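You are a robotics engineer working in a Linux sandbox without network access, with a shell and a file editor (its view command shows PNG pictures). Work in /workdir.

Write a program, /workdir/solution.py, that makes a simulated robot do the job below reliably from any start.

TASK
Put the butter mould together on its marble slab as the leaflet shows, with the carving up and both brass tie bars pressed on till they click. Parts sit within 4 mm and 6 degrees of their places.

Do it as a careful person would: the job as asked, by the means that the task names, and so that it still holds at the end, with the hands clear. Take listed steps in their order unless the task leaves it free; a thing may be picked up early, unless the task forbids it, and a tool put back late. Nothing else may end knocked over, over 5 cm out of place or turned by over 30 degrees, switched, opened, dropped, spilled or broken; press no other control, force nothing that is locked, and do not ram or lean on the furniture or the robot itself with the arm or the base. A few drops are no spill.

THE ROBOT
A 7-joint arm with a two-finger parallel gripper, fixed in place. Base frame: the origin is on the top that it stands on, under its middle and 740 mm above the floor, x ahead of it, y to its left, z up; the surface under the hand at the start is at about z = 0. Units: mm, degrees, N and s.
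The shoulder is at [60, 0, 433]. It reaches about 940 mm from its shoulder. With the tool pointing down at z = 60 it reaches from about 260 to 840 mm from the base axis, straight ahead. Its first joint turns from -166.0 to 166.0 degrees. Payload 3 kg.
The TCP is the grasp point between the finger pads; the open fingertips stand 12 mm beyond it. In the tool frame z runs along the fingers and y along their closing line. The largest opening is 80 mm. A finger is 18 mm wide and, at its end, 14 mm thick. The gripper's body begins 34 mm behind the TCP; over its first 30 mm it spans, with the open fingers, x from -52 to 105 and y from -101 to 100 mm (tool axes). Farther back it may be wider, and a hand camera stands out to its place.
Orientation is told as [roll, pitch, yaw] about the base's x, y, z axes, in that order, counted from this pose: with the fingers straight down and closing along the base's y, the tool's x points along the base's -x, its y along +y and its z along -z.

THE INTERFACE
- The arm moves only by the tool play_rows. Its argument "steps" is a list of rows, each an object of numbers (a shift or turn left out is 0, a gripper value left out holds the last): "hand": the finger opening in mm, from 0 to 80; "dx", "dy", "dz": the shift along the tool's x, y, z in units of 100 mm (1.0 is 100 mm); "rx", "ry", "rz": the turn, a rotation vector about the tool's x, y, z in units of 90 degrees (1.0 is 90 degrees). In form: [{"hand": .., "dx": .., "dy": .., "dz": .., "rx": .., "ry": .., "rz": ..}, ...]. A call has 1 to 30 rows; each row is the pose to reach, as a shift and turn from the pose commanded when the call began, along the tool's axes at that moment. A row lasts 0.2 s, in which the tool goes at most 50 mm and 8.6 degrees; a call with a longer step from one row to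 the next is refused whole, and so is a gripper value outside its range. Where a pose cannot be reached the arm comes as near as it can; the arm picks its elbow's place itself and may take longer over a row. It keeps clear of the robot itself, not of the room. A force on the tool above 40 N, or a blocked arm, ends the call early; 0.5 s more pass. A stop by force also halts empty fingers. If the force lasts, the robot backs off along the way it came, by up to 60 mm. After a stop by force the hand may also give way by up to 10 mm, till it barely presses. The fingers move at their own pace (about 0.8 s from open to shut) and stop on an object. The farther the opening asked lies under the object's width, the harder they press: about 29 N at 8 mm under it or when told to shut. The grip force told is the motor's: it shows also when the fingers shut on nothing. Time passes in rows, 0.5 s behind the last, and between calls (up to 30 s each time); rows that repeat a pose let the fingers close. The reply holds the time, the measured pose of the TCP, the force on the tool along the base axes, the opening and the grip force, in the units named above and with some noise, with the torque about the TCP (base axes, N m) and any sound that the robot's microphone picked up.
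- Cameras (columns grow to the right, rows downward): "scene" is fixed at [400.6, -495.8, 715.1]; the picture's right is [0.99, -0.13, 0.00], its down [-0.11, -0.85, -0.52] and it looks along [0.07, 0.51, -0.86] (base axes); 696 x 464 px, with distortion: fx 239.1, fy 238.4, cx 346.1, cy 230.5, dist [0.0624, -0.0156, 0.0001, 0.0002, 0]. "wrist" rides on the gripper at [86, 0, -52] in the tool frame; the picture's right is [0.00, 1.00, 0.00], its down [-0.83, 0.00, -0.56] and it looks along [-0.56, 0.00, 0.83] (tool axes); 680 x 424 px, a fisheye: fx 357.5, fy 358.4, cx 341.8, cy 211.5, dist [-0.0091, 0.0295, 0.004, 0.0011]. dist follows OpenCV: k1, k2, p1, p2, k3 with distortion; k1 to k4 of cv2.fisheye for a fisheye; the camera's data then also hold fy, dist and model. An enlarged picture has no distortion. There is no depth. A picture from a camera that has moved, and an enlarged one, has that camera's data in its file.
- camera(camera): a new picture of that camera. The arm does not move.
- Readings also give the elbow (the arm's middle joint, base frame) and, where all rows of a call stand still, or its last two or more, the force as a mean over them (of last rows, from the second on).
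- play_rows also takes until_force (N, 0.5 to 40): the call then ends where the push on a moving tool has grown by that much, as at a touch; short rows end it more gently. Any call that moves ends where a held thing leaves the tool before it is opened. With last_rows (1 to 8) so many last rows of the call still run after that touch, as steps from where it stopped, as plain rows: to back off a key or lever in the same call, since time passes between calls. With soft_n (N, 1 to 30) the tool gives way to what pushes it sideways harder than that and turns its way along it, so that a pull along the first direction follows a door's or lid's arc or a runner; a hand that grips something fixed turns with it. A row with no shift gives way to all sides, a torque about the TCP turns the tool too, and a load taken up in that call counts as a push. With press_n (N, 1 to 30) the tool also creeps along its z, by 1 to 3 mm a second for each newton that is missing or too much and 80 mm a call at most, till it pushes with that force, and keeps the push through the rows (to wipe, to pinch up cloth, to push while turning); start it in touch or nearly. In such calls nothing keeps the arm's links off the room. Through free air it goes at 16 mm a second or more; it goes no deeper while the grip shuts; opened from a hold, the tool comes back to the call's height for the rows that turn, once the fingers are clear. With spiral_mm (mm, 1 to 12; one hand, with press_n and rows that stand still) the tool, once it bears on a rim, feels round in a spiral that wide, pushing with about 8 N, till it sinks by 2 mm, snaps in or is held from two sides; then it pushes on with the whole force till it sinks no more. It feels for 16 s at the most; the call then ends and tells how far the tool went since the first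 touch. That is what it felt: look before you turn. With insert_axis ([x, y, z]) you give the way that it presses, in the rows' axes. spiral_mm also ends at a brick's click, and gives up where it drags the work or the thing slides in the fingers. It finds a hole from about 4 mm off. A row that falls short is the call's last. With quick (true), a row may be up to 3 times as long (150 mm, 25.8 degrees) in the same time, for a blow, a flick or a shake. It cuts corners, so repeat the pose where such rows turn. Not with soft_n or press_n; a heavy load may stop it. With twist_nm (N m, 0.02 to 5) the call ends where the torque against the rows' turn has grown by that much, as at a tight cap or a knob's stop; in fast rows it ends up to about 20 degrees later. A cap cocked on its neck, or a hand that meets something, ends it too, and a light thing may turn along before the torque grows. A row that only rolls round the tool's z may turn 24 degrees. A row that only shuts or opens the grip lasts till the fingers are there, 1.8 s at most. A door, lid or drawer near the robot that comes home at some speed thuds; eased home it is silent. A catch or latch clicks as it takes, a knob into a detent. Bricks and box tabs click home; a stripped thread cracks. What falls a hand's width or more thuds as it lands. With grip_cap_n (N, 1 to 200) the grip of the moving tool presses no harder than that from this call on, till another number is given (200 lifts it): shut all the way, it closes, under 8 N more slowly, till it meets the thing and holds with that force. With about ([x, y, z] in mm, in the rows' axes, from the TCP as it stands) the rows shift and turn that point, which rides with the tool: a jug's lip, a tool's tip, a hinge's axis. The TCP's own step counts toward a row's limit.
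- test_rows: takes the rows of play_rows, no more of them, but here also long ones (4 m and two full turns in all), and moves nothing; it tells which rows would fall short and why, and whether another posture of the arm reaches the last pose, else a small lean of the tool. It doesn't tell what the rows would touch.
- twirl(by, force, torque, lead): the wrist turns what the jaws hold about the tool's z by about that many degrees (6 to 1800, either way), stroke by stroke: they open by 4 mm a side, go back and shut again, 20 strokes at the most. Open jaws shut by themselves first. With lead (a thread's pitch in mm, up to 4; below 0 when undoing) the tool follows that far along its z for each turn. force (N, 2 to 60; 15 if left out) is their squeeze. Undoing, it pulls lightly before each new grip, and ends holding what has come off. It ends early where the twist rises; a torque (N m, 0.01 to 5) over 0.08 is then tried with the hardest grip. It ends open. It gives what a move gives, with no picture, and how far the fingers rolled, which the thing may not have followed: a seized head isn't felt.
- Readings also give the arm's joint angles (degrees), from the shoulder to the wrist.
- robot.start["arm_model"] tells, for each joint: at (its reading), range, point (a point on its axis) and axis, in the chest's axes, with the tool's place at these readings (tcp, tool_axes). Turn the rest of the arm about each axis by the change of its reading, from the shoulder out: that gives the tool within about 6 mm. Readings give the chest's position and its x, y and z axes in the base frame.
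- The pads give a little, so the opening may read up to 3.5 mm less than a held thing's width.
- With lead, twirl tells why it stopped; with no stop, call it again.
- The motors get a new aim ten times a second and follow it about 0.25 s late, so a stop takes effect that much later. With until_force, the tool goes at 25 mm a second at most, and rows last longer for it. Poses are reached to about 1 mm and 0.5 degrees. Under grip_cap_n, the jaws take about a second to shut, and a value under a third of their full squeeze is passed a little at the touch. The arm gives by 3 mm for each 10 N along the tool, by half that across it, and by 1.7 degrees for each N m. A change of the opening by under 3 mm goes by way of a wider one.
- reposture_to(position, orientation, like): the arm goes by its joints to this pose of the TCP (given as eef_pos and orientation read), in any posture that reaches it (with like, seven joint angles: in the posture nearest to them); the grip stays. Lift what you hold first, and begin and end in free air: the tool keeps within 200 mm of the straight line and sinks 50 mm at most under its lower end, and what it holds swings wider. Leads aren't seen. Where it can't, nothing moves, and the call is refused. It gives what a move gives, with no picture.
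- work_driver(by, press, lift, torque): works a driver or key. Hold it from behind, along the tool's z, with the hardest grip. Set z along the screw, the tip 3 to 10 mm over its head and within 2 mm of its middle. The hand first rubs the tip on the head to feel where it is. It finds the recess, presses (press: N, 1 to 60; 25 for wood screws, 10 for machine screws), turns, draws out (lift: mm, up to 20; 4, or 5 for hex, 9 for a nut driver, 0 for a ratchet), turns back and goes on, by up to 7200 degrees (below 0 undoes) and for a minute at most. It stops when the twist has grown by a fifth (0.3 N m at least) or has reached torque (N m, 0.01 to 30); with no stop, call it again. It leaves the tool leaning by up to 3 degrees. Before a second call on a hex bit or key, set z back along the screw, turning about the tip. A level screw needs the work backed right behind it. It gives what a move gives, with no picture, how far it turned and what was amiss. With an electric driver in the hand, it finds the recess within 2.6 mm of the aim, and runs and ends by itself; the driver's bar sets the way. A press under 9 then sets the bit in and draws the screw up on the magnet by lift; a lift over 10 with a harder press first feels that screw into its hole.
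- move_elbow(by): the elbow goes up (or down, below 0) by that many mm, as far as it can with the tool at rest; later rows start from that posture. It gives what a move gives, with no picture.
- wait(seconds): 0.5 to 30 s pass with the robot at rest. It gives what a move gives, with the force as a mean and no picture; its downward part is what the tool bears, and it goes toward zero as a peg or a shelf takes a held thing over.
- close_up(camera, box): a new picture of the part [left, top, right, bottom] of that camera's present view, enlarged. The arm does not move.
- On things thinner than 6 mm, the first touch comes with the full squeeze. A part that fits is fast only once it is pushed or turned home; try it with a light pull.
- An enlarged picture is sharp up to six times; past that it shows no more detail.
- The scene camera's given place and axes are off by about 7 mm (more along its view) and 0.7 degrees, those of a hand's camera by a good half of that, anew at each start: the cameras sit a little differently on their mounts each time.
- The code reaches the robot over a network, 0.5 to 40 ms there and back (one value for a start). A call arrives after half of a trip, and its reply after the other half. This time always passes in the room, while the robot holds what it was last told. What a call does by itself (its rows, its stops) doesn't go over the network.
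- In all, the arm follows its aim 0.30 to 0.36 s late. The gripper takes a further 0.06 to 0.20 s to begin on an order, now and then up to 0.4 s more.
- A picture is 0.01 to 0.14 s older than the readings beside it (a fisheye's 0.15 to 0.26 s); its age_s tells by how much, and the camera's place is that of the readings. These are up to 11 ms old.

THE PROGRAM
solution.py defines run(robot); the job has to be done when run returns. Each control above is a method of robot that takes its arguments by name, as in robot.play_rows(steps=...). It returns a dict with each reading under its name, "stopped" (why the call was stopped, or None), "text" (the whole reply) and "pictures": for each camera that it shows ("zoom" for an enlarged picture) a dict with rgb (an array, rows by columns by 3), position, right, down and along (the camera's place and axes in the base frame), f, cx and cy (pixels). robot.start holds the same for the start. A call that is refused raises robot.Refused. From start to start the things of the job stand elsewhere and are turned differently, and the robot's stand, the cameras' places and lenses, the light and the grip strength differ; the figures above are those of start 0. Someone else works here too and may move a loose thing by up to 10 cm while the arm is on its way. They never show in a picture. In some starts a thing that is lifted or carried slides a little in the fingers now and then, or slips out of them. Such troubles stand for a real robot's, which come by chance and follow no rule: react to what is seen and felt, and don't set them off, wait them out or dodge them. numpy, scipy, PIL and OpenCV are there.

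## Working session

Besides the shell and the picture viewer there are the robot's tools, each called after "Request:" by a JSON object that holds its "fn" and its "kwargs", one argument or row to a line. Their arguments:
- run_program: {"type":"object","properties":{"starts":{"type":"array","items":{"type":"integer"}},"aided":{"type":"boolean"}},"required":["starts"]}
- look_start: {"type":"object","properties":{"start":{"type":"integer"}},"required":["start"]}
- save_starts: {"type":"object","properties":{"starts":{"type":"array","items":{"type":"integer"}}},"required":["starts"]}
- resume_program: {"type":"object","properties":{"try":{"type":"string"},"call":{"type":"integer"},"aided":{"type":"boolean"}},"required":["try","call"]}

Start 0 reads:
t: 0.0
eef_pos: [361.9, 387.3, 293.4]
orientation: [0.0, 0.0, 0.0]
wrist_force: [-0.7, -0.6, 0.3]
ft_torque: [0.02, -0.01, 0.01]
opening: 79.8
gripper_force: 0.0
joint angles: [52.0, 2.5, 0.0, 138.2, 0.0, 39.3, 52.0]
elbow: [118.2, 73.8, 744.7]
chest position: [-0.0, 0.1, 432.9]
chest axes: [[1.0, 0.0, 0.0], [0.0, 1.0, 0.0], [0.0, 0.0, 1.0]]
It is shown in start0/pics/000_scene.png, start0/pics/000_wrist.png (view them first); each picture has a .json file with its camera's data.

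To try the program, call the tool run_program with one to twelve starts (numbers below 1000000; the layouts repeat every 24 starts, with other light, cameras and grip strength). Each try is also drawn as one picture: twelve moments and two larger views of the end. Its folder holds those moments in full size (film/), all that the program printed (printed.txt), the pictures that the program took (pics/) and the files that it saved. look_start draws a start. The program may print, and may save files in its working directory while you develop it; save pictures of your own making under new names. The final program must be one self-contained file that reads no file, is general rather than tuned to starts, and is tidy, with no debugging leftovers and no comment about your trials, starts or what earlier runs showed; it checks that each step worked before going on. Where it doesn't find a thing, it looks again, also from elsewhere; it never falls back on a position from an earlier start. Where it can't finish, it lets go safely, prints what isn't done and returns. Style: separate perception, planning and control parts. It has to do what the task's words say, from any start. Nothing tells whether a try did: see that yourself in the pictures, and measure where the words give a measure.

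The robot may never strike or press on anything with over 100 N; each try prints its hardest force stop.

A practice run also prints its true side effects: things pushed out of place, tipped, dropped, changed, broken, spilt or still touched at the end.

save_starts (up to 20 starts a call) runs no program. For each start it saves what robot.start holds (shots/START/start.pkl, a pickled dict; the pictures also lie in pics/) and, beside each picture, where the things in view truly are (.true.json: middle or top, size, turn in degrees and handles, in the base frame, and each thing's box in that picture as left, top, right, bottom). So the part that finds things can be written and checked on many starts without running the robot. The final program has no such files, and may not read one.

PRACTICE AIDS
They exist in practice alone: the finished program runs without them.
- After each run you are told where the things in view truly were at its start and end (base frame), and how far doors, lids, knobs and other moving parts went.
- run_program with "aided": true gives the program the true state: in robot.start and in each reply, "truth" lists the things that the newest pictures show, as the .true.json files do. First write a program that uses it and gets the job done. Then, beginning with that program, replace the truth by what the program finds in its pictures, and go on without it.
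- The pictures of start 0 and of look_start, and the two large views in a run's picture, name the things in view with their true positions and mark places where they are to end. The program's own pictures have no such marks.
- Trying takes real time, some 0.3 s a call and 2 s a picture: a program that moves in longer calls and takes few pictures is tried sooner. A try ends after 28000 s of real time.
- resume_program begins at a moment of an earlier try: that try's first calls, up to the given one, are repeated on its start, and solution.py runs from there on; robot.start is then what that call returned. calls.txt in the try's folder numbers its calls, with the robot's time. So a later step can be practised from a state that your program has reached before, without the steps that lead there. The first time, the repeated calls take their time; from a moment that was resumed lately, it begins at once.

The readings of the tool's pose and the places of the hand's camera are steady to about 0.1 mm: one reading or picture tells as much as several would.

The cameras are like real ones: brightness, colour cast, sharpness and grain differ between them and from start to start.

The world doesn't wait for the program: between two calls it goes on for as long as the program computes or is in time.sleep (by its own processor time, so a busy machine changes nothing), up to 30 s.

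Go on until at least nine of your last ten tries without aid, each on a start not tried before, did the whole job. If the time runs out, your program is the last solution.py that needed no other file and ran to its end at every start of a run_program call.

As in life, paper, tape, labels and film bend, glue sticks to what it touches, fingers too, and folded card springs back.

```bash
cd /workdir; ls -laR . | head -50; cat start0/pics/*.json; nproc; python3 -c "import cv2, scipy, numpy; print(cv2.__version__, scipy.__version__, numpy.__version__)"
```

```text
.:
total 16
drwxr-xr-x  4 agent agent 4096 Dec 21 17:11 .
drwxr-xr-x 22 root  root  4096 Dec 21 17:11 ..
drwxr-xr-x  2 agent agent 4096 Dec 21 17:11 pics
drwxr-xr-x  3 agent agent 4096 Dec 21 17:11 start0

./pics:
total 8
drwxr-xr-x 2 agent agent 4096 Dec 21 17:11 .
drwxr-xr-x 4 agent agent 4096 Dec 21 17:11 ..

./start0:
total 12
drwxr-xr-x 3 agent agent 4096 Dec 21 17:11 .
drwxr-xr-x 4 agent agent 4096 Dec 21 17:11 ..
drwxr-xr-x 2 agent agent 4096 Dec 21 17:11 pics

./start0/pics:
total 788
drwxr-xr-x 2 agent agent   4096 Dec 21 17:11 .
drwxr-xr-x 3 agent agent   4096 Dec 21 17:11 ..
-rw-r--r-- 1 agent agent    274 Jan  1  1970 000_scene.json
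-rw-r--r-- 1 agent agent 422354 Jan  1  1970 000_scene.png
-rw-r--r-- 1 agent agent    268 Jan  1  1970 000_wrist.json
-rw-r--r-- 1 agent agent 360488 Jan  1  1970 000_wrist.png
{"position": [400.6, -495.8, 715.1], "right": [0.9912, -0.1327, 0.0], "down": [-0.1137, -0.8494, -0.5154], "along": [0.0684, 0.5109, -0.8569], "f": 239.1, "cx": 346.1, "cy": 230.5, "fy": 238.4, "dist": [0.0624, -0.0156, 0.0001, 0.0002, 0], "model": "radial", "age_s": 0.019}{"position": [276.7, 388.0, 345.1], "right": [-0.0002, 1.0, -0.0003], "down": [0.8277, 0.0004, 0.5613], "along": [0.5613, -0.0001, -0.8277], "f": 357.5, "cx": 341.8, "cy": 211.5, "fy": 358.4, "dist": [-0.0091, 0.0295, 0.004, 0.0011], "model": "fisheye", "age_s": 0.19}2
4.12.0 1.16.1 2.3.5
```

View /workdir/start0/pics/000_scene.png

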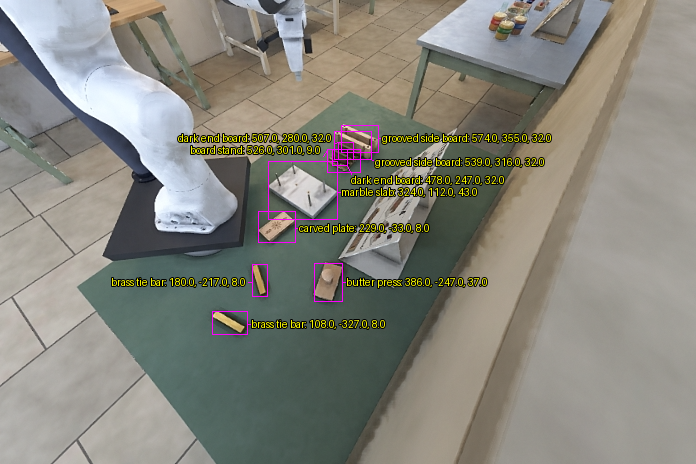

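View /workdir/start0/pics/000_wrist.png

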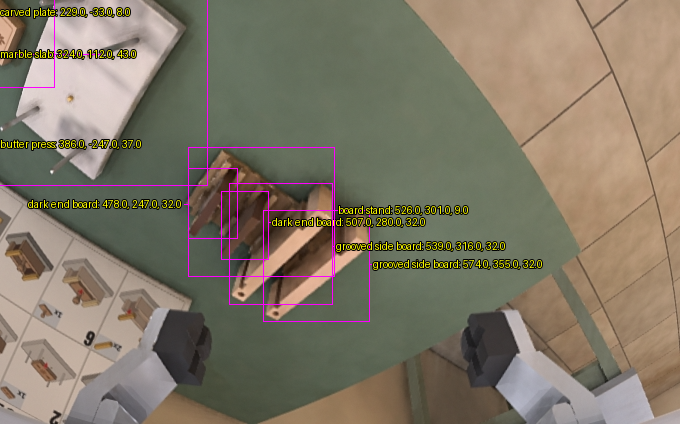

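Request:
{"fn": "save_starts", "kwargs": {
  "starts": [0,1,2,3,4,5,6,7,8,9,10,11]
}}

```text
shots/0: start.pkl, pics/000_scene.true.json, pics/000_wrist.true.json
shots/1: start.pkl, pics/000_scene.true.json, pics/000_wrist.true.json
shots/2: start.pkl, pics/000_scene.true.json, pics/000_wrist.true.json
shots/3: start.pkl, pics/000_scene.true.json, pics/000_wrist.true.json
shots/4: start.pkl, pics/000_scene.true.json, pics/000_wrist.true.json
shots/5: start.pkl, pics/000_scene.true.json, pics/000_wrist.true.json
shots/6: start.pkl, pics/000_scene.true.json, pics/000_wrist.true.json
shots/7: start.pkl, pics/000_scene.true.json, pics/000_wrist.true.json
shots/8: start.pkl, pics/000_scene.true.json, pics/000_wrist.true.json
shots/9: start.pkl, pics/000_scene.true.json, pics/000_wrist.true.json
shots/10: start.pkl, pics/000_scene.true.json, pics/000_wrist.true.json
shots/11: start.pkl, pics/000_scene.true.json, pics/000_wrist.true.json
```

Request:
{"fn": "look_start", "kwargs": {
  "start": 1
}}

```text
t: 0.0
eef_pos: [316.4, 367.4, 270.1]
orientation: [0.0, 0.0, 0.0]
wrist_force: [0.6, -0.3, 0.5]
ft_torque: [-0.03, 0.05, -0.01]
opening: 79.9
gripper_force: 0.0
joint angles: [54.2, -0.8, 0.8, 147.0, 0.0, 33.8, 55.1]
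elbow: [104.1, 67.4, 750.5]
chest position: [0.1, 0.1, 433.1]
chest axes: [[1.0, 0.0, 0.0], [0.0, 1.0, 0.0], [0.0, 0.0, 1.0]]
pictures: runs/002_start1/pics/000_scene.png, runs/002_start1/pics/000_wrist.png
```

```bash
cd /workdir; ls -R shots/0; cat shots/0/pics/000_scene.true.json; echo; cat shots/0/pics/000_wrist.true.json; python3 -c "
import pickle
d=pickle.load(open('shots/0/start.pkl','rb'))
for k,v in d.items():
    if k=='pictures':
        for c,p in v.items(): print(c,{a:(b if a!='rgb' else b.shape) for a,b in p.items()})
    else: print(k,repr(v))
"
```

```text
shots/0:
pics
start.pkl

shots/0/pics:
000_scene.json
000_scene.png
000_scene.true.json
000_wrist.json
000_wrist.png
000_wrist.true.json
{"time_s": 0.0, "things": [{"name": "marble slab", "centre": [324.0, 112.0, 43.0], "size": [220.0, 140.0, 85.0], "yaw": 135.0, "tilt": 0, "foot_top_z": [0.0, 85.0], "box": [268, 161, 337, 219]}, {"name": "carved plate", "centre": [229.0, -33.0, 8.0], "size": [108.0, 58.0, 16.0], "yaw": -141.0, "tilt": 0, "foot_top_z": [0.0, 16.0], "box": [258, 211, 295, 242]}, {"name": "grooved side board", "centre": [574.0, 355.0, 32.0], "size": [170.0, 18.0, 52.0], "yaw": 138.0, "tilt": 0, "foot_top_z": [6.0, 58.0], "box": [341, 125, 378, 152]}, {"name": "dark end board", "centre": [507.0, 280.0, 32.0], "size": [10.0, 68.0, 52.0], "yaw": -132.0, "tilt": 0, "foot_top_z": [6.0, 58.0], "box": [338, 142, 353, 159]}, {"name": "grooved side board", "centre": [539.0, 316.0, 32.0], "size": [170.0, 18.0, 52.0], "yaw": 138.0, "tilt": 0, "foot_top_z": [6.0, 58.0], "box": [334, 131, 371, 159]}, {"name": "dark end board", "centre": [478.0, 247.0, 32.0], "size": [10.0, 68.0, 52.0], "yaw": -132.0, "tilt": 0, "foot_top_z": [6.0, 58.0], "box": [332, 149, 347, 165]}, {"name": "butter press", "centre":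 [386.0, -247.0, 37.0], "size": [107.0, 57.0, 74.0], "yaw": 66.0, "tilt": 0, "foot_top_z": [0.0, 74.0], "box": [314, 263, 342, 301]}, {"name": "brass tie bar", "centre": [180.0, -217.0, 8.0], "size": [16.0, 96.0, 16.0], "yaw": -162.0, "tilt": 0, "foot_top_z": [0.0, 16.0], "box": [252, 264, 267, 296]}, {"name": "brass tie bar", "centre": [108.0, -327.0, 8.0], "size": [16.0, 96.0, 16.0], "yaw": 56.0, "tilt": 0, "foot_top_z": [0.0, 16.0], "box": [212, 311, 247, 334]}, {"name": "board stand", "centre": [526.0, 301.0, 9.0], "size": [190.0, 90.0, 18.0], "yaw": -132.0, "tilt": 0, "foot_top_z": [0.0, 18.0], "box": [327, 149, 360, 172]}]}
{"time_s": 0.0, "things": [{"name": "marble slab", "centre": [324.0, 112.0, 43.0], "size": [220.0, 140.0, 85.0], "yaw": 135.0, "tilt": 0, "foot_top_z": [0.0, 85.0], "box": [-4, -80, 207, 185]}, {"name": "carved plate", "centre": [229.0, -33.0, 8.0], "size": [108.0, 58.0, 16.0], "yaw": -141.0, "tilt": 0, "foot_top_z": [0.0, 16.0], "box": [-65, -66, 54, 87]}, {"name": "grooved side board", "centre": [574.0, 355.0, 32.0], "size": [170.0, 18.0, 52.0], "yaw": 138.0, "tilt": 0, "foot_top_z": [6.0, 58.0], "box": [263, 210, 369, 321]}, {"name": "dark end board", "centre": [507.0, 280.0, 32.0], "size": [10.0, 68.0, 52.0], "yaw": -132.0, "tilt": 0, "foot_top_z": [6.0, 58.0], "box": [221, 191, 268, 259]}, {"name": "grooved side board", "centre": [539.0, 316.0, 32.0], "size": [170.0, 18.0, 52.0], "yaw": 138.0, "tilt": 0, "foot_top_z": [6.0, 58.0], "box": [229, 183, 332, 304]}, {"name": "dark end board", "centre": [478.0, 247.0, 32.0], "size": [10.0, 68.0, 52.0], "yaw": -132.0, "tilt": 0, "foot_top_z": [6.0, 58.0], "box": [188, 168, 237, 238]}, {"name": "butter press", "centre": [386.0, -247.0, 37.0], "size": [107.0, 57.0, 74.0], "yaw": 66.0, "tilt": 0, "foot_top_z":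 [0.0, 74.0], "box": [-83, 109, -23, 180]}, {"name": "brass tie bar", "centre": [180.0, -217.0, 8.0], "size": [16.0, 96.0, 16.0], "yaw": -162.0, "tilt": 0, "foot_top_z": [0.0, 16.0]}, {"name": "brass tie bar", "centre": [108.0, -327.0, 8.0], "size": [16.0, 96.0, 16.0], "yaw": 56.0, "tilt": 0, "foot_top_z": [0.0, 16.0]}, {"name": "board stand", "centre": [526.0, 301.0, 9.0], "size": [190.0, 90.0, 18.0], "yaw": -132.0, "tilt": 0, "foot_top_z": [0.0, 18.0], "box": [188, 147, 334, 276]}]}stopped None
text 't: 0.0\neef_pos: [361.9, 387.3, 293.4]\norientation: [0.0, 0.0, 0.0]\nwrist_force: [-0.7, -0.6, 0.3]\nft_torque: [0.02, -0.01, 0.01]\nopening: 79.8\ngripper_force: 0.0\njoint angles: [52.0, 2.5, 0.0, 138.2, 0.0, 39.3, 52.0]\nelbow: [118.2, 73.8, 744.7]\nchest position: [-0.0, 0.1, 432.9]\nchest axes: [[1.0, 0.0, 0.0], [0.0, 1.0, 0.0], [0.0, 0.0, 1.0]]'
t 0.0
eef_pos [361.9, 387.3, 293.4]
orientation [0.0, 0.0, 0.0]
wrist_force [-0.7, -0.6, 0.3]
ft_torque [0.02, -0.01, 0.01]
opening 79.8
gripper_force 0.0
joint angles [52.0, 2.5, 0.0, 138.2, 0.0, 39.3, 52.0]
elbow [118.2, 73.8, 744.7]
chest position [-0.0, 0.1, 432.9]
chest axes [[1.0, 0.0, 0.0], [0.0, 1.0, 0.0], [0.0, 0.0, 1.0]]
scene {'position': array([ 400.6, -495.8,  715.1]), 'right': array([ 0.9912, -0.1327,  0.    ]), 'down': array([-0.1137, -0.8494, -0.5154]), 'along': array([ 0.0684,  0.5109, -0.8569]), 'f': 239.1, 'cx': 346.1, 'cy': 230.5, 'fy': 238.4, 'dist': array([ 0.0624, -0.0156,  0.0001,  0.0002,  0.    ]), 'model': 'radial', 'age_s': 0.019, 'rgb': (464, 696, 3)}
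wrist {'position': array([276.7, 388. , 345.1]), 'right': array([-2.e-04,  1.e+00, -3.e-04]), 'down': array([8.277e-01, 4.000e-04, 5.613e-01]), 'along': array([ 5.613e-01, -1.000e-04, -8.277e-01]), 'f': 357.5, 'cx': 341.8, 'cy': 211.5, 'fy': 358.4, 'dist': array([-0.0091,  0.0295,  0.004 ,  0.0011]), 'model': 'fisheye', 'age_s': 0.19, 'rgb': (424, 680, 3)}
arm_model {'at': [52.04, 2.49, 0.0, 138.2, -0.01, 39.31, 52.04], 'range': [[-164.0, 164.0], [-99.0, 99.0], [-164.0, 164.0], [6.0, 174.0], [-164.0, 164.0], [-33.0, 179.0], [-209.0, 119.0]], 'point': [[60.0, 0.0, 0.0], [60.0, 0.0, 0.0], [68.4, 10.8, 315.7], [119.1, 75.8, 312.2], [308.1, 317.9, 67.3], [308.1, 317.9, 67.3], [362.2, 387.3, -39.7]], 'axis': [[0.0, 0.0, 1.0], [-0.7885, 0.6151, 0.0], [0.0267, 0.0342, 0.9991], [-0.7884, 0.6151, 0.0], [0.3897, 0.4995, -0.7737], [-0.7885, 0.6151, -0.0001], [0.0001, 0.0, -1.0]], 'slides': [False, False, False, False, False, False, False], 'tcp': [362.2, 387.3, -139.7], 'tool_axes': [[-1.0, -0.0001, -0.0001], [-0.0001, 1.0, 0.0], [0.0001, 0.0, -1.0]]}
```

View /workdir/runs/002_start1/pics/000_scene.png

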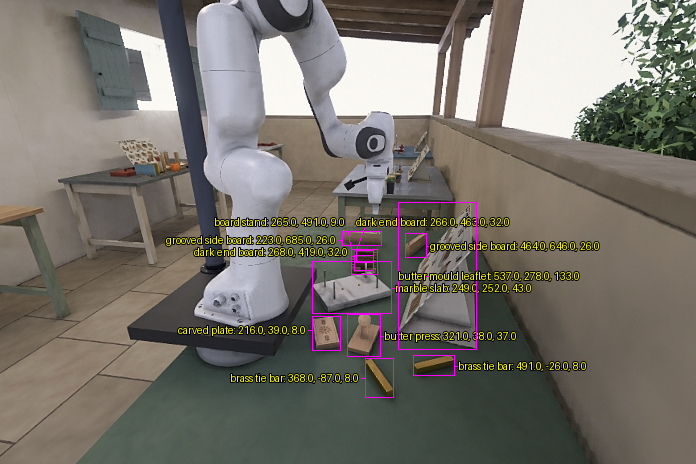

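View /workdir/runs/002_start1/pics/000_wrist.png

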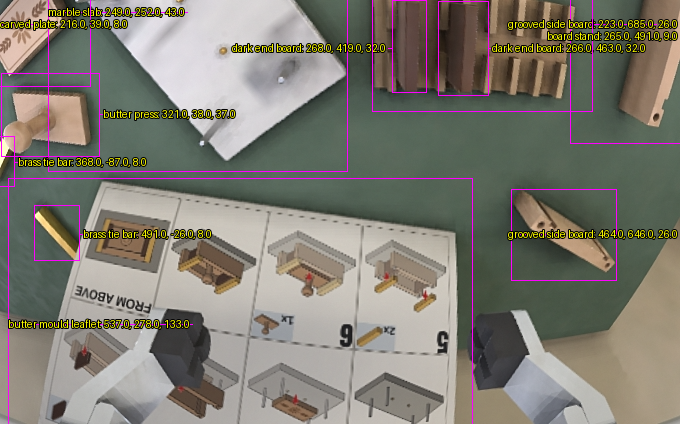

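Request:
{"fn": "save_starts", "kwargs": {
  "starts": [12,13,14,15,16,17,18,19,20,21,22,23,24,25,48,49]
}}

```text
shots/12: start.pkl, pics/000_scene.true.json, pics/000_wrist.true.json
shots/13: start.pkl, pics/000_scene.true.json, pics/000_wrist.true.json
shots/14: start.pkl, pics/000_scene.true.json, pics/000_wrist.true.json
shots/15: start.pkl, pics/000_scene.true.json, pics/000_wrist.true.json
shots/16: start.pkl, pics/000_scene.true.json, pics/000_wrist.true.json
shots/17: start.pkl, pics/000_scene.true.json, pics/000_wrist.true.json
shots/18: start.pkl, pics/000_scene.true.json, pics/000_wrist.true.json
shots/19: start.pkl, pics/000_scene.true.json, pics/000_wrist.true.json
shots/20: start.pkl, pics/000_scene.true.json, pics/000_wrist.true.json
shots/21: start.pkl, pics/000_scene.true.json, pics/000_wrist.true.json
shots/22: start.pkl, pics/000_scene.true.json, pics/000_wrist.true.json
shots/23: start.pkl, pics/000_scene.true.json, pics/000_wrist.true.json
shots/24: start.pkl, pics/000_scene.true.json, pics/000_wrist.true.json
shots/25: start.pkl, pics/000_scene.true.json, pics/000_wrist.true.json
shots/48: start.pkl, pics/000_scene.true.json, pics/000_wrist.true.json
shots/49: start.pkl, pics/000_scene.true.json, pics/000_wrist.true.json
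```

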